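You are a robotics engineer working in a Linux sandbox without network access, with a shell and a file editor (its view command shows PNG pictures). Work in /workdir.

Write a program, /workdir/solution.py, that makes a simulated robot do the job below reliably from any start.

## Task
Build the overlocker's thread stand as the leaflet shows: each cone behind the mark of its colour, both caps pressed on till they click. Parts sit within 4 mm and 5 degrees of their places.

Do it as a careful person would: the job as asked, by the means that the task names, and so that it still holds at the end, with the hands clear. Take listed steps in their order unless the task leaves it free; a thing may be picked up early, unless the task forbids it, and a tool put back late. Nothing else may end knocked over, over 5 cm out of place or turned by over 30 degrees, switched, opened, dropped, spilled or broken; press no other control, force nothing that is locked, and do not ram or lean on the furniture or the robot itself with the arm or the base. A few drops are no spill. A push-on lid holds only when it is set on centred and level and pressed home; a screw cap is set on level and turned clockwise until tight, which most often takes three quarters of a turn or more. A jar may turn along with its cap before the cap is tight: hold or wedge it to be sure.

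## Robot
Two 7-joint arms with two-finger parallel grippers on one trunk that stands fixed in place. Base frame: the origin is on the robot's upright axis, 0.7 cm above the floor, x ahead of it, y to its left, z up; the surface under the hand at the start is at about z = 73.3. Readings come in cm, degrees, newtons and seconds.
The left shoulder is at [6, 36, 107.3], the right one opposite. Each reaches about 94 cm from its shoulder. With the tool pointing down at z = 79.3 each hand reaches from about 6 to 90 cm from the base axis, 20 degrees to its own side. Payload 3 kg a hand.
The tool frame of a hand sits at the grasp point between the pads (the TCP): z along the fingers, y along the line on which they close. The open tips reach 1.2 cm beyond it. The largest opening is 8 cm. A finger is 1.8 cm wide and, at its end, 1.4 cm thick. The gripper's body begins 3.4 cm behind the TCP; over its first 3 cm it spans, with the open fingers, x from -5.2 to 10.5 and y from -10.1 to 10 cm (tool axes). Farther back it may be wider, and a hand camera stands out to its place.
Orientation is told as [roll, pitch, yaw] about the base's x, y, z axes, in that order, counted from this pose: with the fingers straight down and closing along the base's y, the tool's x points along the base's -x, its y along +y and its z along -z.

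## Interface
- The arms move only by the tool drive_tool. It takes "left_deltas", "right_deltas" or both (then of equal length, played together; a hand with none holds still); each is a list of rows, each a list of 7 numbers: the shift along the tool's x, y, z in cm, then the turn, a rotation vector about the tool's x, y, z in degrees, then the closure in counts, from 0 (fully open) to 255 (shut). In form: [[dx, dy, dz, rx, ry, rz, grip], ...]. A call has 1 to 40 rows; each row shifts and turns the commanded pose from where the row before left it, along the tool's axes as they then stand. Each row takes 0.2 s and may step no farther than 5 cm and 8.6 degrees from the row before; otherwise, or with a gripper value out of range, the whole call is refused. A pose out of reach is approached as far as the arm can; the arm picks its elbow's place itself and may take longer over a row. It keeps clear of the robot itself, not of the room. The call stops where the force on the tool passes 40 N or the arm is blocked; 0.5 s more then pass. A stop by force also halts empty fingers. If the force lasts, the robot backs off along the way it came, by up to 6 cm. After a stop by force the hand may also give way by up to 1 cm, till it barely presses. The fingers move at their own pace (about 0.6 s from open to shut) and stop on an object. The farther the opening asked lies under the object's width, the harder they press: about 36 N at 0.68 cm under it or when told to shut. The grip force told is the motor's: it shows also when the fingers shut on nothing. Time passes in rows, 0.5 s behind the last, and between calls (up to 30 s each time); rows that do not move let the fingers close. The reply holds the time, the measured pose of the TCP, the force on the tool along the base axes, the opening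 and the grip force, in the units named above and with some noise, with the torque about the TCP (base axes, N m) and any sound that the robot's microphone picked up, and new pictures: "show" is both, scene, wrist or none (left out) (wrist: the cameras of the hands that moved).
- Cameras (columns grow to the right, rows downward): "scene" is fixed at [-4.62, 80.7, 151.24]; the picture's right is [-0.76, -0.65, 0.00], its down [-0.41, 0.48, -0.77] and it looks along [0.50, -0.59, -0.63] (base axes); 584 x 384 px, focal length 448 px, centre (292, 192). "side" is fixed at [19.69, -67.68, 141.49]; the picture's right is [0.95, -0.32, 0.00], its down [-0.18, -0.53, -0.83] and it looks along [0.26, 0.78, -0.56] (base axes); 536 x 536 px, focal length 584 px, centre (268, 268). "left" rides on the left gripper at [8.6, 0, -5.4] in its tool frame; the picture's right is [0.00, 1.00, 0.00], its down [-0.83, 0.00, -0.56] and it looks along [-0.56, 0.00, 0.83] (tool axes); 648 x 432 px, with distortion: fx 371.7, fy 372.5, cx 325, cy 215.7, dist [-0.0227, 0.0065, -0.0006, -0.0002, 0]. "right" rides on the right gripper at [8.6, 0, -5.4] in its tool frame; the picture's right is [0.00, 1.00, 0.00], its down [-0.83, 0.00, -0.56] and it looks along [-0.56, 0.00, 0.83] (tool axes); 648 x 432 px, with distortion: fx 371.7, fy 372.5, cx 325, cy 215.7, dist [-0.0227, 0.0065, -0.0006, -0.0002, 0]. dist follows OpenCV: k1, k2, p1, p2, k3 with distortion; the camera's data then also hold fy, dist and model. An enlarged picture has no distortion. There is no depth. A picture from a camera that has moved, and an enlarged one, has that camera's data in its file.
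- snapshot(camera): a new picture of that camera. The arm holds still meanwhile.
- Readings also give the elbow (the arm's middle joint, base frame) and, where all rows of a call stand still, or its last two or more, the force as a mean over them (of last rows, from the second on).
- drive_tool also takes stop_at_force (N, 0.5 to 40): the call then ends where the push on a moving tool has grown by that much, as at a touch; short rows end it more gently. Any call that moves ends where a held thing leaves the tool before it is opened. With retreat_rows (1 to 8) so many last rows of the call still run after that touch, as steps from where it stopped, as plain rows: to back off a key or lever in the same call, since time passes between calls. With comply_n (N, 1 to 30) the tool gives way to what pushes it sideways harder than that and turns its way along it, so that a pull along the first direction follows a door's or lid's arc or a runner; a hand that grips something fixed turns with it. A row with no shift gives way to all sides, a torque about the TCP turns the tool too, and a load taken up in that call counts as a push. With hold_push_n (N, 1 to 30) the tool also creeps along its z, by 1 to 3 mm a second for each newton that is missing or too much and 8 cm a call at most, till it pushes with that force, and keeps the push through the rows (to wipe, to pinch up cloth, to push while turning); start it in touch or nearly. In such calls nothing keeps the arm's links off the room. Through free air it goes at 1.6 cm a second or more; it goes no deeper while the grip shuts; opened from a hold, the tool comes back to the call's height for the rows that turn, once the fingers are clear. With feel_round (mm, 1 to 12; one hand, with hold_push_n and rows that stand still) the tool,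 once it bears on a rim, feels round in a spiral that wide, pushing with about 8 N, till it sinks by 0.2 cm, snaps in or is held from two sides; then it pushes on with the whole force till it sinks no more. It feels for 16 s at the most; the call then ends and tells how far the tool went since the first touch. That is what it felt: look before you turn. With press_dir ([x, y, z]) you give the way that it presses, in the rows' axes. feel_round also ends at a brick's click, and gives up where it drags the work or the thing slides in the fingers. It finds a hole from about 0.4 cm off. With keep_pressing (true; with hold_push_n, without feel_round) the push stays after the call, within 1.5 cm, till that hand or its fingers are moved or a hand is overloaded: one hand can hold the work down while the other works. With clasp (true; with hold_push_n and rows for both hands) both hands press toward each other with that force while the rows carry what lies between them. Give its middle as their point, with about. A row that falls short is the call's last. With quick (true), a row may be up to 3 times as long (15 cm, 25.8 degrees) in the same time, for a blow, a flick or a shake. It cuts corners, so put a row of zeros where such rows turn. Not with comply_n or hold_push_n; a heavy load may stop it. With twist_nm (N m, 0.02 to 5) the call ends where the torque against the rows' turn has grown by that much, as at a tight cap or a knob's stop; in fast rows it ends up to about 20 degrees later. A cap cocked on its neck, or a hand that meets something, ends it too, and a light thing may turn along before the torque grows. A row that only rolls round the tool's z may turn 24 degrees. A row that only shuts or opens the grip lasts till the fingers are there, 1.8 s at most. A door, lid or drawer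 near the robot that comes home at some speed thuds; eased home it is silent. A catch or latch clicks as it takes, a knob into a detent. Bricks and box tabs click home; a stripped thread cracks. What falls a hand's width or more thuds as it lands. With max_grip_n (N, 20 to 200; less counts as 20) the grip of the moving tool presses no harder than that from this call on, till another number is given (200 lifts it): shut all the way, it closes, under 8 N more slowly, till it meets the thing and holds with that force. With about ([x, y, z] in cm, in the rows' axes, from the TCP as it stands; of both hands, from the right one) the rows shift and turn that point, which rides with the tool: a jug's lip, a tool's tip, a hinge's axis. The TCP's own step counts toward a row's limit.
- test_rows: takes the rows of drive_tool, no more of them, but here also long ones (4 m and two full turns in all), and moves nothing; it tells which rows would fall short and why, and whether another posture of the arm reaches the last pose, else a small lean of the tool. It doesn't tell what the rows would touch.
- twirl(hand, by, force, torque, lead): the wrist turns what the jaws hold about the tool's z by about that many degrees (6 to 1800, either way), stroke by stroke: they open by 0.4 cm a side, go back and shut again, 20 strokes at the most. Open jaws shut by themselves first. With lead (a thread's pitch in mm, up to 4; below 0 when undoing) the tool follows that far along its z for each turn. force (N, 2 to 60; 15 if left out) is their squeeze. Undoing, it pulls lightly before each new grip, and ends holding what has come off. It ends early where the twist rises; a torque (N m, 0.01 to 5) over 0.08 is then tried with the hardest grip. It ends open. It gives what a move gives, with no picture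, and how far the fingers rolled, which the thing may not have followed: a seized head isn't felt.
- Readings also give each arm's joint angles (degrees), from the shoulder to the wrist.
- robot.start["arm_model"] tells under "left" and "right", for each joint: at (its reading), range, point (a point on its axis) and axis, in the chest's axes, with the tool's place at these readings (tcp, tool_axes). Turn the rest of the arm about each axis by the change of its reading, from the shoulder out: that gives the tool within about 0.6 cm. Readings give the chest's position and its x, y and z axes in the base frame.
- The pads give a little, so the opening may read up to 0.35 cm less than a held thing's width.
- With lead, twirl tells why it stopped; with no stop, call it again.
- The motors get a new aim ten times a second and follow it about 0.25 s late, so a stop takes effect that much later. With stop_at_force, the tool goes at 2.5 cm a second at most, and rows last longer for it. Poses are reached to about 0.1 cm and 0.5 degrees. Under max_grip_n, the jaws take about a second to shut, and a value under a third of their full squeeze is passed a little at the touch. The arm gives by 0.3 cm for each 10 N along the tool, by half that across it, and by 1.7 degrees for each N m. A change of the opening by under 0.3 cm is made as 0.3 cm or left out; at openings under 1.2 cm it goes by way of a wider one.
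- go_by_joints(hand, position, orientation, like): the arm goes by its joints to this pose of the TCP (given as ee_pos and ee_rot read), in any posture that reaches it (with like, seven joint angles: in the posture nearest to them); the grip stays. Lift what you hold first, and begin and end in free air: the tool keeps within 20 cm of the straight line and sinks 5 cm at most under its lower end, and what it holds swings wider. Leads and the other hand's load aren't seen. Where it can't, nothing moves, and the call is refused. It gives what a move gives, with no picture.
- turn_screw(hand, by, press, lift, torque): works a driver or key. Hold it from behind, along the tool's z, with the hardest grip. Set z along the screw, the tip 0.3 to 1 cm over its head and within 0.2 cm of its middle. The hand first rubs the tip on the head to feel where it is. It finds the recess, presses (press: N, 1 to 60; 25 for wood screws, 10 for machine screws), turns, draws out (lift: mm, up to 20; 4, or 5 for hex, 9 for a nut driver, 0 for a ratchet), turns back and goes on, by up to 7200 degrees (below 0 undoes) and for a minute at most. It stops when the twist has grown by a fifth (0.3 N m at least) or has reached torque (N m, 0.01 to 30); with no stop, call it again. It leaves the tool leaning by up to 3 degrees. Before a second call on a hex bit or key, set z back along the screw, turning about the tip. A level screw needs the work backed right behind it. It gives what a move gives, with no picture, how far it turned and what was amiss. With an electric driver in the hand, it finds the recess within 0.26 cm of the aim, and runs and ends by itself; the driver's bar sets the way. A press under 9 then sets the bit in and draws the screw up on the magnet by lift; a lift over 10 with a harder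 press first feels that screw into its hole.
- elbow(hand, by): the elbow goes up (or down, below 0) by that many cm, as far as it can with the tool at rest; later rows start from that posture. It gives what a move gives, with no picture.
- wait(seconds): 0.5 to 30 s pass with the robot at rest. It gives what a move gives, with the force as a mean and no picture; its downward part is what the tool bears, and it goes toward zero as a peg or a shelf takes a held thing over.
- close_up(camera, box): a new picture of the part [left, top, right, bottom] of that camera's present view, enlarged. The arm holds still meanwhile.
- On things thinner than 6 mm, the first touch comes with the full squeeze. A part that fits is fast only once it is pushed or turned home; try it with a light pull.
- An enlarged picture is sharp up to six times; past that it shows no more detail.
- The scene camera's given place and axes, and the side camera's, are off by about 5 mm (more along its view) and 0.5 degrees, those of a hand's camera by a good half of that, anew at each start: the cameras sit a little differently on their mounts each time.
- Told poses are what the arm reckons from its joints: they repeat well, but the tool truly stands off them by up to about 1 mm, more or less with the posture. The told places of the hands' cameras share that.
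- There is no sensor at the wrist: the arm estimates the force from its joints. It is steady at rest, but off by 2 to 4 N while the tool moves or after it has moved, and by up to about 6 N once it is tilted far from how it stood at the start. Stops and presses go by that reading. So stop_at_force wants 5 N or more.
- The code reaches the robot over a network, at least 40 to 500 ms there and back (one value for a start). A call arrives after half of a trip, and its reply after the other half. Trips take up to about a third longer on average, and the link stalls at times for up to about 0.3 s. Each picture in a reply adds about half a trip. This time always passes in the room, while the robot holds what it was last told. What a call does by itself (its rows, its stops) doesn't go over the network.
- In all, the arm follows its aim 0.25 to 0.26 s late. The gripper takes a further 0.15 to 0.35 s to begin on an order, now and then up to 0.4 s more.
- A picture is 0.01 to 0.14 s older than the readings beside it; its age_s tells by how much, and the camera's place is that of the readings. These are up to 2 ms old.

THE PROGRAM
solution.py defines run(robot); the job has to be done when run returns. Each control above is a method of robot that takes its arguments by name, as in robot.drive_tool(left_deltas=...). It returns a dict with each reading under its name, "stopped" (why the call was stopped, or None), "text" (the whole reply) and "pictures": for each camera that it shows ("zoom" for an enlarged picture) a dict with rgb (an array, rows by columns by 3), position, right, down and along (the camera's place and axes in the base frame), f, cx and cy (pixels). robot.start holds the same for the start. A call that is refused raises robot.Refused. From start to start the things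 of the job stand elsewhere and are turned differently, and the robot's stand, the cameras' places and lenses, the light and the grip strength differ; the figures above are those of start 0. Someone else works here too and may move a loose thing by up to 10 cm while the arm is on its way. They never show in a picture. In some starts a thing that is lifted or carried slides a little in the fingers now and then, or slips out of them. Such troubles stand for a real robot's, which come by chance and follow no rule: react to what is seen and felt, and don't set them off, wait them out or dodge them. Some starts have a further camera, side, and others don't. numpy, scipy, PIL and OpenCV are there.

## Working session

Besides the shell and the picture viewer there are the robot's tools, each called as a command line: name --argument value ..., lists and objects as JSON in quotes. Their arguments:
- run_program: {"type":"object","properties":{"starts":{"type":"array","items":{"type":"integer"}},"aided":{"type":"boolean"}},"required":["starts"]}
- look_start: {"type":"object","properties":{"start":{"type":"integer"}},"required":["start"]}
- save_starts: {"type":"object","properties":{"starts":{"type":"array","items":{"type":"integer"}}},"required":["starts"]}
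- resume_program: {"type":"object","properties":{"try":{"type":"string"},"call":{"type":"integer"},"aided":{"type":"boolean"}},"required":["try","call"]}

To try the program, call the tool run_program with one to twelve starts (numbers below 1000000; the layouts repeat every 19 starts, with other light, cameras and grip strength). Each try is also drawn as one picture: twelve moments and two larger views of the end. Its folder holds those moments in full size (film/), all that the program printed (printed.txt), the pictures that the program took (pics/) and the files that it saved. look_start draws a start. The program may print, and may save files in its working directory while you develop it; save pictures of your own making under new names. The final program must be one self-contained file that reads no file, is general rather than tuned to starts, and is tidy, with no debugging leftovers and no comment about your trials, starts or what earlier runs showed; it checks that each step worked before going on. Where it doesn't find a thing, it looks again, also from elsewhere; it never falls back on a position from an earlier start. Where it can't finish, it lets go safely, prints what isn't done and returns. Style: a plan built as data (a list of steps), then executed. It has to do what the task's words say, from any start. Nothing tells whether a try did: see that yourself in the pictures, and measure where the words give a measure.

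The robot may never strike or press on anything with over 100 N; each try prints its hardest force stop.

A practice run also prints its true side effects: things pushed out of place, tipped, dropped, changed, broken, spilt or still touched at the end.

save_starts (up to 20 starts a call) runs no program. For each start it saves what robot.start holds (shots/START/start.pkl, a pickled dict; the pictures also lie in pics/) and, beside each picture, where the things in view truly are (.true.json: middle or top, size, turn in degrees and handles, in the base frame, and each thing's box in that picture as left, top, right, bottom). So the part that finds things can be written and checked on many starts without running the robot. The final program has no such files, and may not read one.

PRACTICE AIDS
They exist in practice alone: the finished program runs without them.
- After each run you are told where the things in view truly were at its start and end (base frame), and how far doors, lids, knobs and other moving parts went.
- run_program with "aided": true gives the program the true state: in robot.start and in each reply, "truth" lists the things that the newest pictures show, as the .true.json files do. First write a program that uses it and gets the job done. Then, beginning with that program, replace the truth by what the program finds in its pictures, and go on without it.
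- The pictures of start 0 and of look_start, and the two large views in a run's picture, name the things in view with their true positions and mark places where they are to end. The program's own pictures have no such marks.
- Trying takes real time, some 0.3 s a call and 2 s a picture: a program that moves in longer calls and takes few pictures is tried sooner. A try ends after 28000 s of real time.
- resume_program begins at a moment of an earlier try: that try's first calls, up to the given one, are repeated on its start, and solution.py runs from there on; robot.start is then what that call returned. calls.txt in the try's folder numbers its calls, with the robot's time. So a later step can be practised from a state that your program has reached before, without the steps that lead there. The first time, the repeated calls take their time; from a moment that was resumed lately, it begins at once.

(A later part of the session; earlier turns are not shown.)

```bash
cd /workdir && cat src/5_arm.py src/6_room.py src/7_plan.py
```

```text
# ---------------------------------------------------------------- the arms

FULL_OPENING = 8.0
CAMERA = Pose([8.6, 0, -5.4], np.array([[0, 1, 0], [-0.8267, 0, -0.5626], [-0.5626, 0, 0.8267]]).T)
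# Boxes in the tool's frame, each as its lowest and its highest corner.
HAND_BOXES = np.array([((-2.2, -10.3, -7.0), (2.2, 10.3, -3.4)), ((-2.9, -10.3, -12.5), (2.9, 10.3, -7.0)),
                       ((-5.2, -2.5, -8.4), (-2.2, 2.5, -4.5)), ((7.2, -1.4, -8.3), (10.9, 1.4, -4.7)),
                       ((2.2, -0.6, -10.0), (8.5, 0.6, -7.0)), ((-3.0, -9.3, -15.0), (3.0, 9.3, -11.0))])
FINGER_STEPS = [(0.3, 1.2, 1.6), (-0.7, 0.3, 1.95), (-1.6, -0.7, 2.3), (-3.4, -1.6, 2.65)]


class Trouble(Exception):
    """Something didn't go as it should; the step can be tried afresh."""


class Lost(Trouble):
    """A part has to be looked for; its pose is the last that is known."""

    def __init__(self, message, part):
        super().__init__(message)
        self.part = part


def hand_boxes(opening):
    fingers = [np.sort(np.array([(-0.95, opening / 2, top), (0.95, opening / 2 + thick, end)]) * [1, sign, 1], 0)
               for top, end, thick in FINGER_STEPS for sign in (1, -1)]
    return np.r_[fingers, HAND_BOXES]


def box_corners(boxes):
    return np.concatenate([grid(*np.transpose(box)) for box in boxes])


BODY_CORNERS = box_corners(HAND_BOXES)


def tips_depth(R, opening):
    """How far the fingers reach below the TCP with the tool's axes R."""
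    tips = grid((-0.75, 0.75), np.outer((-1, 1), (opening / 2, opening / 2 + 1.1)).ravel(), [1.2])
    return -(tips @ R[2]).min()


def lean_and_yaw(R):
    lean = swing(-UP, R[:, 2])
    return turn_of(lean), Pose(R=lean.T @ R @ TOOL_DOWN).heading


def wrapped(angle, middle=0.0):
    return (angle - middle + 180) % 360 - 180 + middle


class Linkage:
    """The joints of one arm: tells which poses it reaches, and where its wrist and forearm then are."""

    def __init__(self, model, chest, sign):
        self.sign = sign
        self.at, self.limits = np.array(model["at"], float), np.array(model["range"], float)
        self.points, self.axes = chest(model["point"]), unit(np.array(model["axis"])) @ chest.R.T
        self.tool = chest * Pose(model["tcp"], Rotation.from_matrix(np.transpose(model["tool_axes"])).as_matrix())
        self.shoulder = self.points[0]

    def forward(self, joints):
        R, shift = np.tile(np.eye(3), (len(joints), 1, 1)), np.zeros((len(joints), 3))
        points, axes = [], []
        for point, axis, change in zip(self.points, self.axes, (joints - self.at).T):
            points.append(R @ point + shift)
            axes.append(R @ axis)
            R = R @ turn(axis * change[:, None])
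            shift = points[-1] - R @ point
        return R @ self.tool.p + shift, R @ self.tool.R, np.stack(points, 1), np.stack(axes, 1)

    def polar(self, pose):
        """The pose as bearing, distance and height from the shoulder, the wrist's twist and the lean."""
        x, y, _ = pose.p - self.shoulder
        bearing = np.degrees(np.arctan2(y, x))
        lean, yaw = lean_and_yaw(pose.R)
        return np.r_[bearing, np.hypot(x, y), pose.p[2], wrapped(yaw - bearing, -45 * self.sign),
                     turn([0, 0, -bearing]) @ lean]

    def from_polar(self, polar):
        bearing, distance, z, twist = polar[:4]
        return level([*self.shoulder[:2], z], bearing) * Pose([distance, 0, 0], turn(polar[4:]) @ tool_axes(0, 0, twist))

    def sweep(self, start, end, step):
        """Poses from start to end, round the shoulder and within the wrist's range."""
        a, b = self.polar(start), self.polar(end)
        change = b - a
        way = norm([np.radians(change[0]) * max(a[1], b[1]), change[1], change[2]])
        n = int(max(way / step, (abs(change[0] + change[3]) + norm(change[4:])) / (1.8 * step))) + 1
        return [self.from_polar(polar) for polar in np.linspace(a, b, n + 1)[1:]]

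    def solve(self, poses, like=None):
        """Joint angles for the poses, with the elbow up or as in like, and how strained each posture is."""
        places, turns = np.array([pose.p for pose in poses]), np.array([pose.R for pose in poses])
        if like is None:
            polars = np.array([self.polar(pose) for pose in poses])
            joints = np.tile([0.0, 15, 0, 115, 0, 50, 0], (len(poses), 1))
            joints[:, 0], joints[:, 6] = -self.sign * polars[:, 0], self.sign * polars[:, 3]
        else:
            joints = np.tile(np.array(like, float), (len(poses), 1))
        swivel = joints[:, 2].copy()
        for _ in range(25):
            p, R, points, axes = self.forward(joints)
            miss = np.c_[places - p, 0.5 * turn_of(turns @ R.transpose(0, 2, 1)), 0.05 * (swivel - joints[:, 2])]
            slopes = np.concatenate([np.radians(np.cross(axes, p[:, None] - points)), 0.5 * axes,
                                     np.tile(0.05 * np.eye(7)[:, 2:3], (len(poses), 1, 1))], 2)
            step = np.linalg.solve(slopes @ slopes.transpose(0, 2, 1) + 0.002 * np.eye(7), slopes @ miss[..., None])[..., 0]
            step /= np.maximum(1, abs(step).max(1, keepdims=True) / 20)
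            joints = np.clip(joints + step, self.limits[:, 0] + 3, self.limits[:, 1] - 3)
            joints[:, 3] = np.maximum(joints[:, 3], 36)
        room = np.minimum(joints - self.limits[:, 0], self.limits[:, 1] - joints).min(1)
        strain = (np.maximum(62 - joints[:, 3], 0) / 12) ** 2 + (np.maximum(14 - room, 0) / 7) ** 2 \
            + (np.maximum(abs(joints[:, 4]) - 35, 0) / 30) ** 2 + (np.maximum(15 - joints[:, 5], 0) / 15) ** 2
        return joints, np.where(norm(miss[:, :6], axis=1) < 0.15, strain, np.inf)

    def balls(self, joints):
        """The centres and radii of balls that cover the wrist and the forearm."""
        p, R, points, axes = self.forward(joints)
        wrist, aside, tool_z = points[:, 4], -self.sign * axes[:, 5], R[:, :, 2]
        back = axes[:, 4] * np.sign(((points[:, 3] - wrist) * axes[:, 4]).sum(1, keepdims=True))
        balls = [(p - 13 * tool_z, 4.7), (p - 17 * tool_z, 4.7), (p - 22 * tool_z, 4.8), (p - 26 * tool_z, 4.8),
                 (wrist - aside, 5.0), (wrist + 4 * aside, 5.0), (wrist + 8 * aside, 5.2),
                 (wrist + 9 * aside + 7 * back, 3.5), (wrist + 8 * aside + 13 * back, 3.5),
                 (wrist + 3 * aside + 19 * back, 5.5), (wrist + 24 * back, 6.0), (wrist + 32 * back, 6.0)]
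        return np.stack([centre for centre, _ in balls], 1), np.array([radius for _, radius in balls])


class Link:
    """Passes calls on to the robot and keeps its newest readings and what it has heard."""

    def __init__(self, robot):
        self.robot, self.readings = robot, robot.start
        self.sounds = ""

    def call(self, name, **arguments):
        try:
            reply = getattr(self.robot, name)(**arguments)
        except self.robot.Refused as refusal:
            raise Trouble(f"{name} was refused: {refusal}") from refusal
        if "left_ee_pos" in reply:
            self.readings = reply
        self.sounds += str(reply.get("heard") or "")
        return reply


class Arm:
    def __init__(self, link, side):
        start = link.readings
        self.link, self.side, self.sign = link, side, 1 if side == "left" else -1
        chest = Pose(start["chest position"], np.transpose(start["chest axes"]))
        self.linkage = Linkage(start["arm_model"][side], chest, self.sign)
        self.parking = self.linkage.from_polar([55 * self.sign, 42, chest.p[2] + 5, -30 * self.sign, 0, 0, 0])
        self.mount, self.tint = Pose(), None    # the camera's errors of place and of colour
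        self.stand = None                       # the stand's pose as this arm reckons it
        self.command = self.pose
        self.opening = FULL_OPENING
        self.held = None                        # a Part whose pose is given in the tool's frame

    def reading(self, name):
        return self.link.readings[f"{self.side}_{name}"]

    @property
    def pose(self):
        return Pose(self.reading("ee_pos"), tool_axes(*self.reading("ee_rot")))

    @property
    def width(self):
        return self.reading("gripper_width")

    def rows_to(self, pose, step):
        """Rows that take the commanded pose there, rounded as the robot takes them."""
        closure = int(round(255 * (1 - self.opening / FULL_OPENING)))
        start = self.command
        way, twist = pose.p - start.p, turn_of(pose.R @ start.R.T)
        n = int(max(norm(way) / step, norm(twist) / 8.3)) + 1
        for k in range(1, n + 1):
            change = self.command.inverse() * Pose(start.p + way * k / n, turn(twist * k / n) @ start.R)
            shift, roll = np.round(change.p, 2), np.round(turn_of(change.R), 1)
            self.command = self.command * Pose(shift, turn(roll))
            yield [*shift.tolist(), *roll.tolist(), closure]

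    def drive(self, legs, **options):
        """Goes through the legs: each a pose and the longest shift of a row on the way there."""
        rows = [row for pose, step in legs for row in self.rows_to(pose, step)]
        try:
            for first in range(0, len(rows), 40):
                reply = self.link.call("drive_tool", **{f"{self.side}_deltas": rows[first:first + 40]}, **options)
                if reply["stopped"]:
                    break
        finally:
            lag = self.command.inverse() * self.pose
            self.command = Pose((self.pose if norm(lag.p) > 0.15 else self.command).p,
                                (self.pose if norm(turn_of(lag.R)) > 0.8 else self.command).R)
        if self.held:
            self.check_hold()
        return reply

    def move(self, legs):
        """A drive through free air."""
        stopped = self.drive(legs)["stopped"]
        if stopped:
            raise Trouble(f"the {self.side} arm was stopped: {stopped}")

    def settle(self, pose, within=0.05, step=1.0, point=(0, 0, 0)):
        """Goes to the pose, then shifts till that point of the tool's frame is in its place."""
        if norm(turn_of(pose.R @ self.pose.R.T)) > 0.6:
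            self.move([(pose, step)] * 3)
        for _ in range(3):
            miss = pose(point) - self.pose(point)
            if norm(miss) < within:
                break
            self.move([(self.command.shifted(miss), step)] * 3)
        if norm(pose(point) - self.pose(point)) > within + 0.25 or norm(turn_of(pose.R @ self.pose.R.T)) > 2:
            raise Trouble(f"the {self.side} arm doesn't get to its pose")

    def lower(self, stages, force, **options):
        """Goes straight down by stages, each a height and a row's length. True if it met something."""
        here, z = self.command, self.pose.p[2]
        legs = [(here.shifted(UP * (height - z)), step) for height, step in stages if height < z]
        return bool(legs and self.drive(legs, stop_at_force=force, **options)["stopped"])

    def rise(self, by, step=2.0):
        self.move([(self.command.shifted(UP * by), step)])

    def set_opening(self, opening):
        self.opening = float(np.clip(opening, 0, FULL_OPENING))
        return self.drive([(self.command, 1.0)] * 2)

    def check_hold(self):
        held, self.held = self.held, None
        if self.reading("finger_force") < 8:
            self.set_opening(0)
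        if self.width < 0.4 * held.kind.widths[0]:
            raise Lost(f"the {held.kind.name} has slipped out of the fingers", held.moved(self.pose))
        self.held = held

    def view_of(self, picture):
        view = View(picture, self.pose, self.mount)
        slack = 0.08 if self.mount.p.any() else 0.7
        for box in hand_boxes(self.width)[:2 * len(FINGER_STEPS)]:
            view.hide(self.pose(box_corners([box + [[-slack], [slack]]])))
        view.balance(self.tint)
        return view

    def look(self):
        return self.view_of(self.link.call("snapshot", camera=self.side)["pictures"][self.side])

    def look_closer(self, view, points):
        """An enlarged picture of these points, which lie in the present view."""
        pixels = np.clip(view.project(points), 0, view.size)
        middle = (pixels.min(0) + pixels.max(0)) / 2
        half = np.minimum(view.size * max(1 / 12, (np.ptp(pixels, axis=0) / view.size).max() / 2), view.size / 2)
        middle = np.clip(middle, half, view.size - half)
        box = [int(round(edge)) for edge in np.r_[middle - half, middle + half]]
        return self.view_of(self.link.call("close_up", camera=self.side, box=box)["pictures"]["zoom"])


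# ---------------------------------------------------------------- the room


def column(radius, bottom, top, centre=(0, 0)):
    """Points on the side and the top of an upright cylinder."""
    levels = [(radius, z) for z in np.linspace(bottom, top, int((top - bottom) / 0.8) + 2)]
    levels += [(r, top) for r in np.arange(radius - 0.8, 0, -0.8)]
    return np.concatenate([ring(r, z, int(9 * r) + 3, centre) for r, z in levels])


def slab(low, high, step=0.8):
    """Points on the top and round the foot of a box."""
    xs, ys = (np.linspace(a, b, int((b - a) / step) + 2) for a, b in zip(low[:2], high[:2]))
    return np.r_[grid(xs, ys, [high[2]]), grid(xs[[0, -1]], ys, [low[2]])]


def box_skin(size):
    return slab(np.multiply(size, [-0.5, -0.5, 0]), np.multiply(size, [0.5, 0.5, 1]))


SKINS = {kind: column(kind.radius, 0, kind.height) for kind in (DISH, ADAPTER, MAST, CAP)}
SKINS[CONE] = np.r_[column(2.7, 0, 4), column(2.5, 4, 7), column(2.3, 7, 9.7), column(1.1, 9.7, 10.5)]
SKINS[RAIL] = box_skin(RAIL_SIZE)
STAND_SKIN = np.concatenate([slab((-5.6, -18.8, -PLATE_THICKNESS), (3.6, 18.8, 0))]
                            + [column(0.4, 0, PIN_HEIGHT, (0, y)) for y in PIN_Y]
                            + [column(1.2, 0, SOCKET_HEIGHT, (0, y)) for y in SOCKET_Y])
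LEAFLET_SKIN = LEAFLET_LEAN(grid([0], span(LEAFLET_SIZE[0] / 2 + 0.5, 1.2), np.linspace(0, LEAFLET_SIZE[1], 25)))
LEAFLET_PROP = np.concatenate([grid(np.arange(0.47 * z, 23 - 0.37 * z, 1.5), (-19, 19), [z]) for z in range(0, 27, 2)])


def box_distance(points, boxes):
    """The least distance between the points and the boxes; below 0 if a point lies in one."""
    near = points[np.all((points > boxes[:, 0].min(0) - 4) & (points < boxes[:, 1].max(0) + 4), 1)]
    if not len(near):
        return 4.0
    gaps = np.maximum(boxes[:, :1] - near, near - boxes[:, 1:])
    return min(4.0, float((norm(np.maximum(gaps, 0), axis=2) + np.minimum(gaps.max(2), 0)).min()))


class Room:
    """What is known about the things on the table."""

    def __init__(self, stand, marks):
        self.stand, self.marks = stand, marks
        self.leaflet = self.block = None
        self.edges = np.array([[-40.0, -75.0], [50.0, 75.0]])     # of the table, in the stand's frame
        self.clutter = np.zeros((0, 3))
        self.loose, self.mounted = [], {}

    @property
    def table_z(self):
        return self.stand.p[2] - PLATE_THICKNESS

    def on_table(self, place):
        local = self.stand.inverse()(place)[..., :2]
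        inside = np.all((local > self.edges[0]) & (local < self.edges[1]), -1)
        if self.leaflet is None:
            return inside
        behind = self.leaflet.inverse()(place)
        return inside & ((behind[..., 0] < 0) | (abs(behind[..., 1]) > LEAFLET_SIZE[0] / 2))

    def on_plate(self, place):
        x, y, _ = self.stand.inverse()(place)
        return -5.6 < x < 3.6 and abs(y) < 18.8

    def on_bare_table(self, place):
        return self.on_table(place) and not self.on_plate(place)

    def floor_under(self, places):
        return self.stand.p[2] + 0.2 if any(map(self.on_plate, places)) else self.table_z

    def free_spots(self, near, shoulder, count=8):
        """Places on the table with room round them, near that place and within reach, and their costs."""
        low, high = self.edges + [[7], [-7]]
        spots = self.stand(grid(np.arange(low[0], 10, 2), np.arange(low[1], high[1], 2), [-PLATE_THICKNESS]))
        room = cKDTree(self.points()[:, :2]).query(spots[:, :2])[0]
        costs = norm(spots - near, axis=1) / 8 + np.maximum(9 - room, 0) ** 2 / 4 \
            + np.maximum(norm((spots - shoulder)[:, :2], axis=1) - 65, 0) / 4
        chosen = []
        for i in np.argsort(costs):
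            if len(chosen) < count and all(norm(spots[i] - spots[j]) > 6 for j in chosen):
                chosen.append(i)
        return spots[chosen], costs[chosen]

    def parts(self, kind, colour):
        return [part for part in self.loose if part.sort == (kind, colour)]

    def leaflet_solids(self):
        return [] if self.leaflet is None else [self.leaflet(LEAFLET_SKIN)]

    def known_parts(self):
        return self.loose + list(self.mounted.values())

    def part_solids(self, without=None):
        return [part.pose(SKINS[part.kind]) for part in self.known_parts() if part is not without]

    def unexplained(self, view):
        """The picture without all that is known to be there."""
        marks = [rectangle([MARK_X, y, 0], [1.0, 0, 0], [0, 2.4, 0]) for y in PIN_Y]
        sockets = [column(1.3, 0, SOCKET_HEIGHT, (0, y)) for y in SOCKET_Y]
        block = [] if self.block is None else [self.block(box_skin(BLOCK_SIZE))]
        return view.without(self.leaflet_solids() + self.part_solids() + block + list(map(self.stand, marks + sockets)))

    def read_fixtures(self, views):
        """Finds the table's edges, the leaflet, the masts' block and things that aren't part of the job."""
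        local = grid(np.arange(-40, 50), np.arange(-75, 75), [-PLATE_THICKNESS])
        green = colour_map(views, ["table"], self.stand(local))
        patches = cv2.morphologyEx((green > 0.4).reshape(90, 150).astype(np.uint8), cv2.MORPH_OPEN, np.ones((4, 4)))
        top = local[patches.ravel() > 0, :2]
        if len(top):
            self.edges = np.array([top.min(0) - 1, top.max(0)])
        self.leaflet = find_leaflet(views, self.stand, self.edges[1, 0]) or self.leaflet
        self.read_block(views, 0.0)

    def read_block(self, views, least_support):
        """Finds the block and returns the masts that stand in it."""
        block, score = find_bar(views, BLOCK, BLOCK_SIZE, "wood", [self.table_z], self.on_table)
        if score < 0.3:
            return []
        feet = [block * Pose([0, y, BLOCK_FLOOR]) for y in BLOCK_HOLES_Y]
        masts = [Part(MAST, "steel", foot) for foot in feet if fit_resting(views, MAST, foot, 0.3)[1] >= least_support]
        self.block, self.loose = block, [part for part in self.loose if part.kind is not MAST or part.tilt > 10] + masts
        return masts

    def read_clutter(self, views):
        places = self.stand(grid(*(np.arange(a, b) for a, b in self.edges.T), [0]))
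        share = colour_map(views, ["red", "blue", "yellow"], places)
        known = np.concatenate([self.stand(STAND_SKIN)] + [[part.centre] for part in self.loose])
        strange = [place for place in places[(share > 0.7) & self.on_table(places)]
                   if norm((known - place)[:, :2], axis=1).min() > 8]
        self.clutter = np.reshape(strange, (-1, 3)) + 3.5 * UP

    def read_parts(self, views, wanted):
        """Finds the rail and the round parts that stand upright; wanted tells how many of each."""
        views = [view.without(self.leaflet_solids()) for view in views]
        for (kind, colour), count in wanted.items():
            if kind is RAIL:
                floors = [self.table_z, self.table_z + RAIL_REST_HEIGHT]
                pose, score = find_bar(views, kind.shape, RAIL_SIZE, colour, floors, self.on_table)
                self.loose += [Part(kind, colour, pose, score)] * (score > 0.4)
            elif kind is not MAST:
                self.loose += find_upright(views, kind, colour, self.table_z, self.on_bare_table)[:count]

    def read_newcomers(self, view):
        """Notes round parts that this picture shows where none was; each replaces the nearest that is gone."""
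        rest, noted = self.unexplained(view), False
        for kind, colour in dict.fromkeys(part.sort for part in self.loose if part.kind not in (MAST, RAIL)):
            for new in find_upright([rest], kind, colour, self.table_z, self.on_bare_table):
                gone = [part for part in self.parts(kind, colour) if norm(part.centre - new.centre) < 13
                        and min(colour_share(view, kind, colour, part.pose)) < 0.25]
                if gone:
                    self.loose.remove(min(gone, key=lambda part: norm(part.centre - new.centre)))
                    self.loose.append(new)
                    noted = True
        return noted

    def worst_neighbour(self, part):
        """The loose round part that is most in the way of a hand that goes for this one, in a list."""
        near = [other for other in self.loose if other is not part and other.kind not in (MAST, RAIL)
                and norm(other.centre - part.centre) < 7 + other.kind.height]
        return sorted(near, key=lambda other: norm(other.centre - part.centre) - other.kind.height)[:1]

    def points(self, without=None):
        """Points on everything that the arms have to keep clear of."""
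        clouds = [self.stand(STAND_SKIN), self.clutter] + self.part_solids(without)
        if self.leaflet is not None:
            clouds += [self.leaflet(LEAFLET_SKIN), self.leaflet(LEAFLET_PROP)]
        if self.block is not None:
            clouds.append(self.block(box_skin(BLOCK_SIZE)))
        return np.concatenate(clouds)

    def clearance(self, arm, poses, joints, opening, points, held=None):
        """The least distance from the arm, and from what it holds, to the room at these poses."""
        boxes, least = hand_boxes(opening), 4.0
        centres, radii = arm.linkage.balls(joints)
        to_stand = self.stand.inverse()
        for pose, balls in zip(poses, centres):
            body = pose(BODY_CORNERS)
            high = points[points[:, 2] > (balls[:, 2] - radii).min() - 4]
            least = min(least, box_distance(pose.inverse()(points), boxes),
                        (norm(high[:, None] - balls, axis=2) - radii).min(initial=9) - 0.5,
                        body[:, 2].min() - self.table_z, (balls[:, 2] - radii).min() - self.table_z - 0.5,
                        self.edges[1, 0] - max(to_stand(body)[:, 0].max(), (to_stand(balls)[:, 0] + radii).max()))
            if held:
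                skin = SKINS[held.kind]
                least = min(least, box_distance((pose * held.pose).inverse()(points),
                                                np.array([[skin.min(0) - UP * held.kind.slack, skin.max(0)]])))
            if least < 0:
                break
        return least


# ---------------------------------------------------------------- the plan

@dataclass(frozen=True)
class Step:
    """One part to be set on. Places are in the stand's frame."""
    name: str
    kind: Kind
    colour: str
    y: float
    seat: float         # the height of its foot when it is home
    entry: float        # the height of its foot when it meets its pin or socket
    finish: str         # "slide": let it slide home, "set": lower it till it rests, "click": press it home

    @property
    def depth(self):
        return self.entry - self.seat

    @property
    def sort(self):
        return self.kind, self.colour


def make_plan(marks):
    sides = list(zip(("left", "right"), SOCKET_Y))
    return ([Step(f"dish on pin {n}", DISH, "black", y, 0.0, PIN_HEIGHT, "slide") for n, y in enumerate(PIN_Y, 1)]
            + [Step(f"adapter on pin {n}", ADAPTER, "white", y, 0.3, PIN_HEIGHT, "slide")
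               for n, y in enumerate(PIN_Y, 1)]
            + [Step(f"{colour} cone", CONE, colour, y, 0.3, PIN_HEIGHT, "set") for colour, y in zip(marks, PIN_Y)]
            + [Step(f"{side} mast", MAST, "steel", y, 0.0, SOCKET_HEIGHT, "set") for side, y in sides]
            + [Step("guide rail", RAIL, "cream", 0.0, MAST_SHOULDER, MAST_LENGTH, "set")]
            + [Step(f"{side} cap", CAP, "orange", y, MAST_SHOULDER + RAIL.height, MAST_LENGTH, "click")
               for side, y in sides])
```

```bash
cd /workdir && sed -n 1,290p src/8_job.py
```

```text
# ---------------------------------------------------------------- doing it

HOVER = 6.0                 # the hand takes its last look at a part from so far above its grasp
ROUTE_GAP = 2.2
TOUCH_FORCE = 9.0
ATTEMPTS = 10
MAST_SUPPORT = 0.35         # the share of its edges that shows where a mast stands
PITCHES = (0, 12, -12, 24, -24, 34, -34, 42, 50)
# Where to aim after a miss: along the camera's line of sight first, which it judges least well.
AIM_OFFSETS = [(0, 0, 0), (0, 0, 0), (0.2, 0, 0), (-0.2, 0, 0), (0, 0.15, 0), (0, -0.15, 0), (0.4, 0, 0), (-0.4, 0, 0)]


@dataclass(eq=False)
class Grasp:
    arm: Arm
    part: Part
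    tool: Pose
    opening: float
    cost: float


def upright_frame(tool):
    """A level frame at the TCP, with y along the line on which the fingers close."""
    return level(tool.p, lean_and_yaw(tool.R)[1])


class Builder:
    def __init__(self, robot):
        self.link = Link(robot)
        self.arms = [Arm(self.link, side) for side in ("left", "right")]
        self.room = None

    # ------------------------------------------------------------ getting about

    def clear_heights(self, arm, line):
        """For each pose of the line, the least height at which the arm and its load are clear of the room."""
        room, points = self.room, self.room.points()
        lowest = 4 - (Pose(R=arm.pose.R) * arm.held.pose)(SKINS[arm.held.kind])[:, 2].min() if arm.held else 16
        heights, gaps = np.zeros(len(line)), np.full(len(line), -np.inf)
        for z in room.table_z + np.arange(lowest, 50, 2.0):
            blocked = np.flatnonzero(gaps < ROUTE_GAP)
            if not len(blocked):
                break
            poses = [line[i].at_height(z) for i in blocked]
            for i, pose, joints in zip(blocked, poses, arm.linkage.solve(poses)[0]):
                gap = room.clearance(arm, [pose], joints[None], arm.width, points, arm.held)
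                if gap > gaps[i] or gaps[i] < 0:
                    heights[i], gaps[i] = z, gap
        return heights

    def travel(self, arm, goal):
        """Goes up, across and down to the goal; a load is carried slowly and no higher than it has to be."""
        for other in self.arms:
            if other is not arm and goal is not arm.parking and norm(other.pose.p - other.parking.p) > 3:
                self.travel(other, other.parking)
        step = 2.0 if arm.held else 4.5
        route = line = [arm.command] + arm.linkage.sweep(arm.command, goal, step)
        if self.room is not None:
            heights = self.clear_heights(arm, line)
            if arm.held:
                route = [pose.at_height(heights[max(i - 1, 0):i + 3].max())
                         for i in range(len(line) - 1) for pose in line[i:i + 2]]
                route = route[:1] + [b for a, b in zip(route, route[1:]) if a.R is not b.R or a.p[2] != b.p[2]]
            else:
                route = [pose.at_height(max(pose.p[2], heights.max())) for pose in line]
        arm.move([(pose, step + 0.3) for pose in route[:1] + route + route[-1:] + [goal, goal]])

    def cheapest(self, arm, poses, costs, rises, opening, points, least_gap=0.25):
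        """The pose of least cost among those from which the arm can rise so far, clear of the room."""
        stacks = [[pose.shifted(UP * rise) for rise in rises] for pose in poses]
        joints, strain = arm.linkage.solve([pose for stack in stacks for pose in stack])
        joints, costs = joints.reshape(len(poses), -1, 7), costs + strain.reshape(len(poses), -1).max(1)
        best, best_cost = None, np.inf
        for i in np.argsort(costs):
            if costs[i] >= best_cost:
                break
            gap = self.room.clearance(arm, stacks[i], joints[i], opening, points)
            cost = costs[i] + 2 * max(least_gap + 1.2 - gap, 0) ** 2
            if gap > least_gap and cost < best_cost:
                best, best_cost = poses[i], cost
        return best, best_cost

    def look_at(self, arms, point, distance, pitch, yaw):
        """A picture of the point from about that distance and direction, or None if no arm gets there."""
        changes, points = grid((0, 6, -6), span(30, 10), span(40, 20)), self.room.points()
        costs, poses = abs(changes) @ [0.1, 0.06, 0.03], []
        around = points[points[:, 2] > point[2] + 3] - point
        for n, (farther, steeper, turned) in enumerate(changes):
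            R = tool_axes(0, pitch + steeper, yaw + turned)
            poses.append(Pose(point - R @ CAMERA([0, -0.1 * distance, distance + farther]), R))
            in_the_way = norm(np.cross(around, unit(poses[-1](CAMERA.p) - point)), axis=1) < 1.5
            costs[n] += min(max(in_the_way.sum() - 30, 0) / 20, 3)
        options = [(*self.cheapest(arm, poses, costs + (norm(arm.pose.p - arm.parking.p) < 3), [0], FULL_OPENING,
                                   points, 2.5), arm) for arm in arms]
        pose, _, arm = min(options, key=lambda option: option[1])
        if pose is None:
            return None
        self.travel(arm, pose)
        return arm.look()

    # ------------------------------------------------------------ looking round

    def find_the_stand(self):
        chest_z = self.arms[0].linkage.shoulder[2]
        for x, y in ((58, 15), (55, -5), (60, 35), (45, 15), (55, -25), (45, -10)):
            arm = self.arms[0 if y > 0 else 1]
            self.travel(arm, Pose([x, y, chest_z + 9], tool_axes(0, 20, 0)))
            view = arm.look()
            stand, marks = find_stand(view, view.pose.p[2] - 50)
            if stand is not None:
                return Room(stand, marks)
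        raise Trouble("the stand is nowhere to be seen")

    def overview(self, arm):
        """Pictures of this arm's half of the table, from high up."""
        stand = self.room.stand
        for x, y in ((-10, 8), (12, 8), (16, 40), (-10, 40)):
            view = self.look_at([arm], stand([x, arm.sign * y, 0]), 50, 25, stand.heading)
            if view is not None:
                yield view

    def calibrate_camera(self, arm, views):
        """Corrects the camera's mount and colours; returns all its pictures so corrected."""
        stand = self.room.stand
        sights = [(28, -5, -10), (28, 25, -30), (28, 5, 55), (28, 5, -100), (34, 15, 20), (34, 15, -60), (24, 10, 0)]
        for n, (distance, pitch, yaw) in enumerate(sights, 1):
            view = self.look_at([arm], stand([-2, 0, 0]), distance, pitch, stand.heading + arm.sign * yaw)
            views = views + [view] * (view is not None)
            pose, mount = calibrate(stand, views) if n >= 4 else (None, None)
            if pose is not None:
                arm.stand, arm.mount = pose, mount
                arm.tint = np.median([view.balance() for view in views], 0)
                for view in views:
                    view.pose = view.told * mount
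                    view.balance(arm.tint)
                return views
        raise Trouble(f"the {arm.side} camera doesn't get a clear sight of the stand")

    def survey(self):
        """Finds the stand and the parts, and returns the plan."""
        room = self.room = self.find_the_stand()
        left, right = self.arms
        left_views, right_views = list(self.overview(left)), list(self.overview(right))
        room.read_fixtures(left_views + right_views)
        views = self.calibrate_camera(right, right_views) + self.calibrate_camera(left, left_views)
        room.stand = level((left.stand.p + right.stand.p) / 2, (left.stand.heading + right.stand.heading) / 2)
        plan = make_plan(room.marks)
        wanted = Counter(step.sort for step in plan)
        room.read_fixtures(views)
        room.read_parts(views, wanted)
        for (kind, colour), count in wanted.items():
            while len(room.parts(kind, colour)) < count and self.look_for(kind, colour):
                pass
        room.read_clutter(views)
        return plan

    def views_round(self, point, distance):
        views = [self.look_at(self.arms, point, distance, pitch, self.room.stand.heading + yaw)
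                 for pitch, yaw in ((5, 60), (45, 0), (5, -60))]
        return list(filter(None, views))

    def examine(self, kind, colour, view, blob):
        """Measures what shows as this blob from more sides. Returns it if it is such a part, and a new one."""
        views = self.views_round(view.on_level(blob.mean(0), self.room.table_z + 2), 34 if kind in (MAST, RAIL) else 24)
        part = fit_any_way([view] + views, kind, colour, blob, self.room.table_z)
        if part and all(norm(part.centre - other.centre) > 0.8 for other in self.room.known_parts() if other.kind is kind):
            return part
        return None

    def look_for(self, kind, colour, near=None):
        """Looks for one more part of that sort, lying any way: near that place first, then all over."""
        room = self.room
        if kind is MAST and room.block is not None:
            known = len(room.parts(kind, colour))
            masts = room.read_block(self.views_round(room.block(UP * 6), 36), MAST_SUPPORT)
            if len(room.parts(kind, colour)) > known:
                return masts[0]
        sights = [] if near is None else [(36, 30, 0), (48, 15, 70), (48, 15, -70)]
        nearby = (self.look_at(self.arms, np.r_[near[:2], room.table_z], distance, pitch, room.stand.heading + yaw)
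                  for distance, pitch, yaw in sights)
        passed = []
        for view in filter(None, itertools.chain(nearby, *map(self.overview, self.arms))):
            blobs = room.unexplained(view).blobs(colour, room.table_z + 2, kind.areas[0], 2 * kind.areas[1])
            for blob in sorted(blobs, key=len, reverse=True):
                spot = view.on_level(blob.mean(0), room.table_z + 2)
                if not room.on_table(spot) or sum(norm(spot - other) < 3 for other in passed) >= 2:
                    continue
                passed.append(spot)
                part = self.examine(kind, colour, view, blob)
                if part is not None:
                    room.loose.append(part)
                    return part
        return None

    # ------------------------------------------------------------ choosing a grasp

    @staticmethod
    def release_rise(step, grip):
        """How far over its seat a part is let go, so that the palm stays clear of the pins."""
        if step.finish != "slide":
            return 0.0
        palm = grip.inverse()(grid((-2.2, 2.2), [0], [-3.4]))[:, 2].min()
        return max(0.0, PIN_HEIGHT + 0.45 - palm - step.seat)

    def choose_seat_pose(self, arm, step, grip, without=None):
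        """The tool's best pose with a part, gripped like this, upright on its seat, and its cost."""
        headings = (0, 180) if step.kind is RAIL else range(0, 360, 15)
        poses = [arm.stand * level([0, step.y, step.seat], heading) * grip.inverse() for heading in headings]
        askew = np.array([wrapped(lean_and_yaw(pose.R)[1] - arm.stand.heading) for pose in poses])
        rises = np.linspace(self.release_rise(step, grip), step.depth + 3 + step.kind.slack, 4)
        return self.cheapest(arm, poses, (askew / 60) ** 2 * (step.kind is not RAIL), rises,
                             step.kind.widths[1] + 0.7, self.room.points(without), 0.1)

    def grasp_poses(self, part, pitch, opening):
        """The ways to take the part across its axis with the tool pitched like this, and their costs."""
        kind, pose = part.kind, part.pose
        hold = np.interp(part.tilt, (10, 90, 170), kind.hold_at)
        if kind is RAIL:
            across = min(pose.R[:, 0], pose.axis, key=lambda side: abs(side[2]))
            ways = [(pose([0, y, hold]), sign * across, abs(y) / 2) for y in span(9, 0.75) for sign in (1, -1)]
        else:
            first = unit(np.cross(pose.axis, UP) + [1e-9, 0, 0])
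            sides = [turn(pose.axis * angle) @ first for angle in range(0, 360, 10)]
            shifts = span(4, 1) if kind is MAST and part.tilt > 30 else [0]
            ways = [(pose(UP * (hold + shift)), side, 8 * abs(side[2]) + abs(shift) / 2)
                    for side in sides if abs(side[2]) < 0.4 for shift in shifts]
        poses, costs = [], []
        for point, side, cost in ways:
            down = unit(side[2] * side - UP)
            R = np.c_[np.cross(side, down), side, down] @ turn([0, pitch, 0])
            floor = self.room.floor_under(point + np.outer((-0.5, 0.5), side * (opening + 2)))
            z = max(point[2], floor + tips_depth(R, opening) + 0.17)
            poses.append(Pose(point, R).at_height(z))
            gap = box_distance((poses[-1].inverse() * pose)(SKINS[kind]), HAND_BOXES)
            cost += angle_between(-R[:, 2], pose.axis) / 15 + 3 * max(0.8 - gap, 0)
            costs.append(cost if z < point[2] + 1.2 and gap > 0.15 else np.inf)
        return poses, np.array(costs)

    def choose_grasp(self, parts, step=None):
        """The easiest way to take one of the parts; with a step, such that the same arm can set it on."""
        best = None
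        for spare, pitch, arm in itertools.product((1.5, 0.7), PITCHES, self.arms):
            seat_cost = None
            for part in parts:
                cost = 4 * max(0.7 - part.score, 0) - self.room.stand.inverse()(part.centre)[1] / 10 + 6 * (1.5 - spare)
                opening = 2 * part.kind.radius + spare
                poses, costs = self.grasp_poses(part, pitch, opening)
                if cost + costs.min() + (seat_cost or 0) >= (best.cost if best else np.inf):
                    continue
                twists = np.array([arm.linkage.polar(pose)[3] for pose in poses])
                tool, grasp_cost = self.cheapest(arm, poses, costs + (twists / 150) ** 2, (0, 2, 4, HOVER, 12),
                                                 opening, self.room.points(part), spare / 6)
                if tool is None:
                    continue
                if step and (seat_cost is None or part.kind is MAST):
                    _, seat_cost = self.choose_seat_pose(arm, step, tool.inverse() * part.pose, part)
                cost += grasp_cost + (seat_cost or 0)
                if cost < (best.cost if best else np.inf):
                    best = Grasp(arm, part, tool, opening, cost)
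        return best

    # ------------------------------------------------------------ taking a part and putting it down

    @staticmethod
    def measure_resting(view, part):
        """The pose of a loose part from near by, or None if it isn't where it was."""
        kind = part.kind
        if kind is RAIL:
            frame = level([*view.tool.p[:2], part.pose.p[2]], Pose(R=part.pose.R[:, [1, 2, 0]]).heading)
            changes = grid(span(0.7, 0.08), span(0.7, 0.08), [0], [0], [0], span(1, 0.5))
            pose, _ = search(kind.shape, [view], part.pose, frame, changes, 0.08)
            pose, support = refine(kind.shape, [view], pose, frame, (0.5, 0.5, 0.1, 0, 0, 1))
        else:
            pose, support = fit_resting([view], kind, part.pose, 0.7)
            other_way = Part(*part.sort, *fit_resting([view], kind, part.flipped().pose, 0.7))
            if part.tilt < 6 and other_way.score > support + 0.1 and \
                    evidence(kind.shape, [view], other_way) > evidence(kind.shape, [view], replace(part, pose=pose)):
                return None
            if kind is not MAST and colour_share(view, kind, part.colour, pose)[0] < 0.25:
                support -= 0.3
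        return pose if support > 0.32 else None

    def take(self, grasp):
        arm, part = grasp.arm, grasp.part
        kind = part.kind
        self.travel(arm, grasp.tool.shifted(UP * HOVER))
        view = arm.look()
        pose = self.measure_resting(view, part)
        if pose is not None and self.room.read_newcomers(view):
            raise Trouble(f"something near the {kind.name} has been moved")
```

```bash
cd /workdir && sed -n 290,545p src/8_job.py
```

```text
            raise Trouble(f"something near the {kind.name} has been moved")
        self.room.loose.remove(part)
        if pose is None:
            raise Lost(f"the {kind.name} isn't where it was", part)
        tool = pose * part.pose.inverse() * grasp.tool
        arm.opening = grasp.opening
        arm.settle(tool.shifted(UP * (kind.slack + 2)), 0.1, 2.0)
        if arm.lower([(tool.p[2], 0.5)], TOUCH_FORCE) and arm.pose.p[2] > tool.p[2] + 0.3:
            raise Lost(f"the hand met something on its way down to the {kind.name}", part)
        arm.set_opening(0)
        if not kind.widths[0] < arm.width < kind.widths[1]:
            arm.set_opening(grasp.opening)
            raise Lost(f"the fingers didn't close on the {kind.name}", part)
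        grip = arm.pose.inverse() * pose
        if kind is not RAIL:
            grip.p[1] = 0.0
        arm.held = Part(kind, part.colour, grip)
        arm.rise(3.5, 0.7)

    def resting_poses(self, held, spots, spot_costs):
        """The tool's poses that bring the held part to rest on these spots, and their costs."""
        axis, opening = held.pose.axis, held.kind.widths[1] + 1
        hinge = unit(np.cross(axis, [0.02, 0, -1]))
        poses, costs = [], []
        for rank, tilt in enumerate(held.kind.tilts):
            tilt = tilt if held.kind is MAST else min(tilt, angle_between(axis, -UP))
            lean = swing(TOOL_DOWN @ turn(hinge * tilt) @ axis, UP) @ TOOL_DOWN
            body = (Pose(R=lean) * held.pose)(held.kind.shape.points)
            height = max(-body[:, 2].min(), tips_depth(lean, opening) + 0.15, 0.5 - (BODY_CORNERS @ lean[2]).min())
            cost = rank + 2 * (height + body[:, 2].min())
            for (spot, spot_cost), yaw in itertools.product(zip(spots, spot_costs), range(0, 360, 30)):
                about = level(spot, self.room.stand.heading + yaw)
                poses.append(about * Pose([*-body[:, :2].mean(0), height], lean))
                costs.append(cost + spot_cost)
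        return poses, np.array(costs)

    def put_down(self, arm, step):
        """Puts the held part on free table near its seat, as near to upright as the grip allows."""
        room, held = self.room, arm.held
        points = room.points()
        poses, costs = self.resting_poses(held, *room.free_spots(room.stand([-14, step.y, 0]), arm.linkage.shoulder))
        skin = SKINS[held.kind]
        crowded = [box_distance((pose * held.pose).inverse()(points), np.array([[skin.min(0), skin.max(0)]])) < 1.5
                   or not room.on_table((pose * held.pose)(skin[::7])).all() for pose in poses]
        tool, _ = self.cheapest(arm, poses, np.where(crowded, np.inf, costs), (0, 4, 10), arm.width + 1.2, points)
        if tool is None:
            raise Trouble(f"there is no room to put the {held.kind.name} down")
        self.travel(arm, tool.shifted(UP * (2 + held.kind.slack)))
        arm.lower([(tool.p[2] + 0.5, 0.5), (tool.p[2], 0.15)], TOUCH_FORCE)
        arm.held = None
        arm.set_opening(arm.width + 1.2)
        raise Lost(f"the {held.kind.name} is put down on a free spot", held.moved(arm.pose))

    # ------------------------------------------------------------ setting a part on

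    @staticmethod
    def measure_grip(arm, views):
        """Finds how the held part sits in the fingers; if it has moved, most likely it slid down."""
        held, frame = arm.held, upright_frame(arm.pose)
        shape, before = held.kind.shape, arm.pose * held.pose
        slides = np.arange(-1.5 - held.kind.slack, 1.0, 0.06)
        tries = [(grid([0], [0], span(0.12, 0.06), [0], [0], [0]), 0.003, 0.0),
                 (grid([0], [0], slides, [0], span(3, 1), [0]), 0.003, 0.04),
                 (grid(span(0.6, 0.15), [0], slides[::2], [0], span(21, 3), [0]), 0.1, 0.2)]
        best, best_support = before, 0.3
        for changes, play, handicap in tries:
            if best_support > 0.85 - handicap:
                break
            pose, _ = search(shape, views, before, frame, changes, 0.08)
            pose, support = refine(shape, views, pose, frame, (play, 0.03, 0.2, 0.1, 1.0, 0.3), (6, 4, 3, 2, 2))
            if support - handicap > best_support:
                best, best_support = pose, support - handicap
        held.pose = arm.pose.inverse() * best
        return best_support

    def measure_stand(self, arm, views):
        """The stand's pose as this arm sees it from where it is."""
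        solids = self.room.part_solids() + [(arm.pose * arm.held.pose)(SKINS[arm.held.kind])]
        pose, support = refine(STAND, [view.without(solids) for view in views], arm.stand,
                               Pose([*arm.pose.p[:2], arm.stand.p[2]]), (0.1, 0.1, 0.03, 0, 0, 0.05), (5, 4, 3, 2))
        return pose if support > 0.5 and norm(pose.p - arm.stand.p) < 0.35 else arm.stand

    def aim(self, arm, step):
        """Looks at the held part and at its seat; returns the tool's pose with the part home."""
        kind, views = step.kind, [arm.look()]
        part = arm.pose * arm.held.pose
        if kind is MAST:
            views.append(arm.look_closer(views[0], part(grid((-1.5, 1.5), (-1.5, 1.5), (-2, 2.5)))))
        self.measure_grip(arm, views)
        seat = self.measure_stand(arm, views) * Pose([0, step.y, step.seat])
        part = arm.pose * arm.held.pose
        axes = swing(part.axis, UP) @ part.R
        if kind is RAIL:
            axes = seat.R @ turn([0, 0, 180 * round(wrapped(part.heading - seat.heading) / 180)])
        return Pose(seat.p, axes) * arm.held.pose.inverse()

    def thread_on(self, arm, step, home):
        """Lowers the held part onto its pin or into its socket; after a miss it lifts it and aims anew."""
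        for offset in AIM_OFFSETS:
            arm.settle(home.shifted(UP * (step.depth + 0.7)), 0.15)
            home = self.aim(arm, step)
            entry, end = home.p[2] + step.depth, home.p[2] + self.release_rise(step, arm.held.pose)
            arm.settle(home.shifted(upright_frame(home).R @ offset).at_height(entry + 0.35), point=arm.held.pose.p)
            beyond = 0.0 if step.finish == "slide" else 0.3
            arm.lower([(entry - 0.5, 0.12), (end + 0.4, 0.5), (end - beyond, 0.12)], TOUCH_FORCE)
            if end + 0.45 < arm.pose.p[2] < entry - 1.2:
                arm.lower([(end, 0.2)], 2 * TOUCH_FORCE, comply_n=5)
            if arm.pose.p[2] > end + 0.45:
                end += self.aim(arm, step).p[2] - home.p[2]
            if arm.pose.p[2] < end + 0.45:
                return
            arm.rise(max(entry - arm.pose.p[2], 0) + 0.7, 0.7)
        raise Trouble(f"the {step.kind.name} doesn't go on")

    def set_on(self, arm, step):
        home, _ = self.choose_seat_pose(arm, step, arm.held.pose)
        if home is None:
            raise Trouble(f"the {arm.side} arm doesn't get the {step.kind.name} to its seat")
        self.travel(arm, home.shifted(UP * (step.depth + 2 + step.kind.slack)))
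        self.link.sounds = ""
        self.thread_on(arm, step, self.aim(arm, step))
        part, arm.held = arm.held.moved(arm.pose), None
        arm.set_opening(arm.width + 1.2)
        arm.rise(HOVER)
        arm.set_opening(FULL_OPENING)
        if not self.check_seated(arm, step):
            raise Lost(f"the {step.kind.name} isn't on its seat", part)

    def seated_in(self, view, step):
        """The step's part on its seat, if the picture shows it there."""
        kind, seat = step.kind, self.room.stand * Pose([0, step.y, step.seat])
        frame = seat.shifted(UP * kind.height / 2)
        changes = grid(span(0.1, 0.1), span(0.1, 0.1), np.arange(-0.3, step.depth, 0.1), [0], [0], [0])
        pose, _ = search(kind.shape, [view], seat, frame, changes, 0.1)
        pose, support = refine(kind.shape, [view], pose, frame, (0.01, 0.01, 0.2, 0.5, 0.5, 0.1))
        coloured = kind in (MAST, RAIL) or colour_share(view, kind, step.colour, pose)[0] > 0.2
        if support > (0.35 if coloured else 0.6) and pose.p[2] - seat.p[2] < 0.8:
            return Part(kind, step.colour, seat)
        return None

    def check_seated(self, arm, step):
        """Looks whether the step's part is on its seat, from here and if need be from elsewhere."""
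        stand = self.room.stand
        others = (self.look_at(self.arms, stand([0, step.y, step.seat + step.kind.height / 2]), 24, 0, stand.heading + yaw)
                  for yaw in (35, -35))
        for view in filter(None, itertools.chain([arm.look()], others)):
            part = self.seated_in(view, step)
            if part is not None:
                self.room.mounted[step] = part
                return True
        return False

    def press_home(self, step):
        """Presses on the top of a cap with the shut fingers till it clicks."""
        cap = self.room.mounted[step]
        options = []
        for arm in self.arms:
            ways = grid((0, -12, 12, -24), range(-180, 180, 15))
            top = arm.stand([0, step.y, step.seat + cap.kind.height])
            poses = [Pose(top, tool_axes(0, pitch, yaw)) * Pose([0, 0, -1.2]) for pitch, yaw in ways]
            costs = abs(ways[:, 0]) / 4 + [norm(turn_of(pose.R @ arm.pose.R.T)) / 90 + norm(top - arm.pose.p) / 30
                                           for pose in poses]
            options.append((*self.cheapest(arm, poses, costs, (0, 4), 0, self.room.points(cap), 0.1), arm))
        tool, _, arm = min(options, key=lambda option: option[1])
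        if tool is None:
            raise Trouble("no hand gets over the cap")
        arm.opening = 0
        self.travel(arm, tool.shifted(UP * 2))
        arm.settle(tool.shifted(UP * 1.5), 0.1)
        arm.lower([(tool.p[2] - 0.5, 0.25)], TOUCH_FORCE)
        arm.drive([(arm.command, 1.0)] * 14, hold_push_n=30, press_dir=(-arm.pose.R[2]).round(3).tolist())
        arm.rise(HOVER, 3.1)
        arm.set_opening(FULL_OPENING)

    # ------------------------------------------------------------ carrying out a step

    def clicked(self):
        return any(sound in self.link.sounds for sound in ("snap", "click"))

    def attempt(self, step, stray):
        """Sets a part on, the stray one first; where that can't be done, it lays the part or a neighbour elsewhere."""
        parts = [stray] if stray and stray.sort == step.sort else self.room.parts(*step.sort)
        parts = parts or [self.look_for(*step.sort)]
        if parts == [None]:
            raise Trouble(f"no {step.kind.name} is to be seen")
        direct = self.choose_grasp([part for part in parts if part.tilt < 6 or part.kind is MAST], step)
        grasp = direct or self.choose_grasp(parts) or self.choose_grasp(self.room.worst_neighbour(parts[0]))
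        if grasp is None:
            raise Trouble(f"no hand gets at the {step.kind.name}")
        self.take(grasp)
        if direct:
            self.set_on(grasp.arm, step)
        else:
            self.put_down(grasp.arm, step)

    def free_hands(self, step):
        """Leaves both hands empty, open and above the parts."""
        for arm in self.arms:
            if arm.held:
                self.put_down(arm, step)
            if arm.opening < FULL_OPENING:
                arm.rise(HOVER)
                arm.set_opening(FULL_OPENING)

    def find_again(self, step, lost):
        """Looks for a lost part, first on the step's seat if it was over that. Returns it if it lies loose."""
        arm = min(self.arms, key=lambda arm: norm(arm.pose.p - lost.centre))
        over_seat = lost.sort == step.sort and norm((lost.centre - arm.stand([0, step.y, 0]))[:2]) < 2
        if over_seat and self.check_seated(arm, step):
            return None
        return self.look_for(*lost.sort, lost.centre)

    def carry_out(self, step):
        """True once the step is done."""
        lost = None
        for _ in range(ATTEMPTS):
            try:
                self.free_hands(step)
                stray, lost = lost and self.find_again(step, lost), None
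                if step not in self.room.mounted:
                    self.attempt(step, stray)
                if step.finish == "click" and not self.clicked():
                    self.press_home(step)
                    if not self.clicked():
                        raise Trouble("the cap didn't click")
                return True
            except Trouble as trouble:
                print(f"{step.name}: {trouble}")
                lost = trouble.part if isinstance(trouble, Lost) else lost
        return False

    def withdraw(self, step):
        for _ in range(3):
            with suppress(Trouble):
                self.free_hands(step)
                for arm in self.arms:
                    self.travel(arm, arm.parking)
                return


def run(robot):
    builder = Builder(robot)
    try:
        plan = builder.survey()
    except Trouble as trouble:
        print(f"Nothing is done: {trouble}")
        return
    for done, step in enumerate(plan):
        if not builder.carry_out(step):
            print("Not done:", ", ".join(left.name for left in plan[done:]))
            break
    builder.withdraw(step)
```

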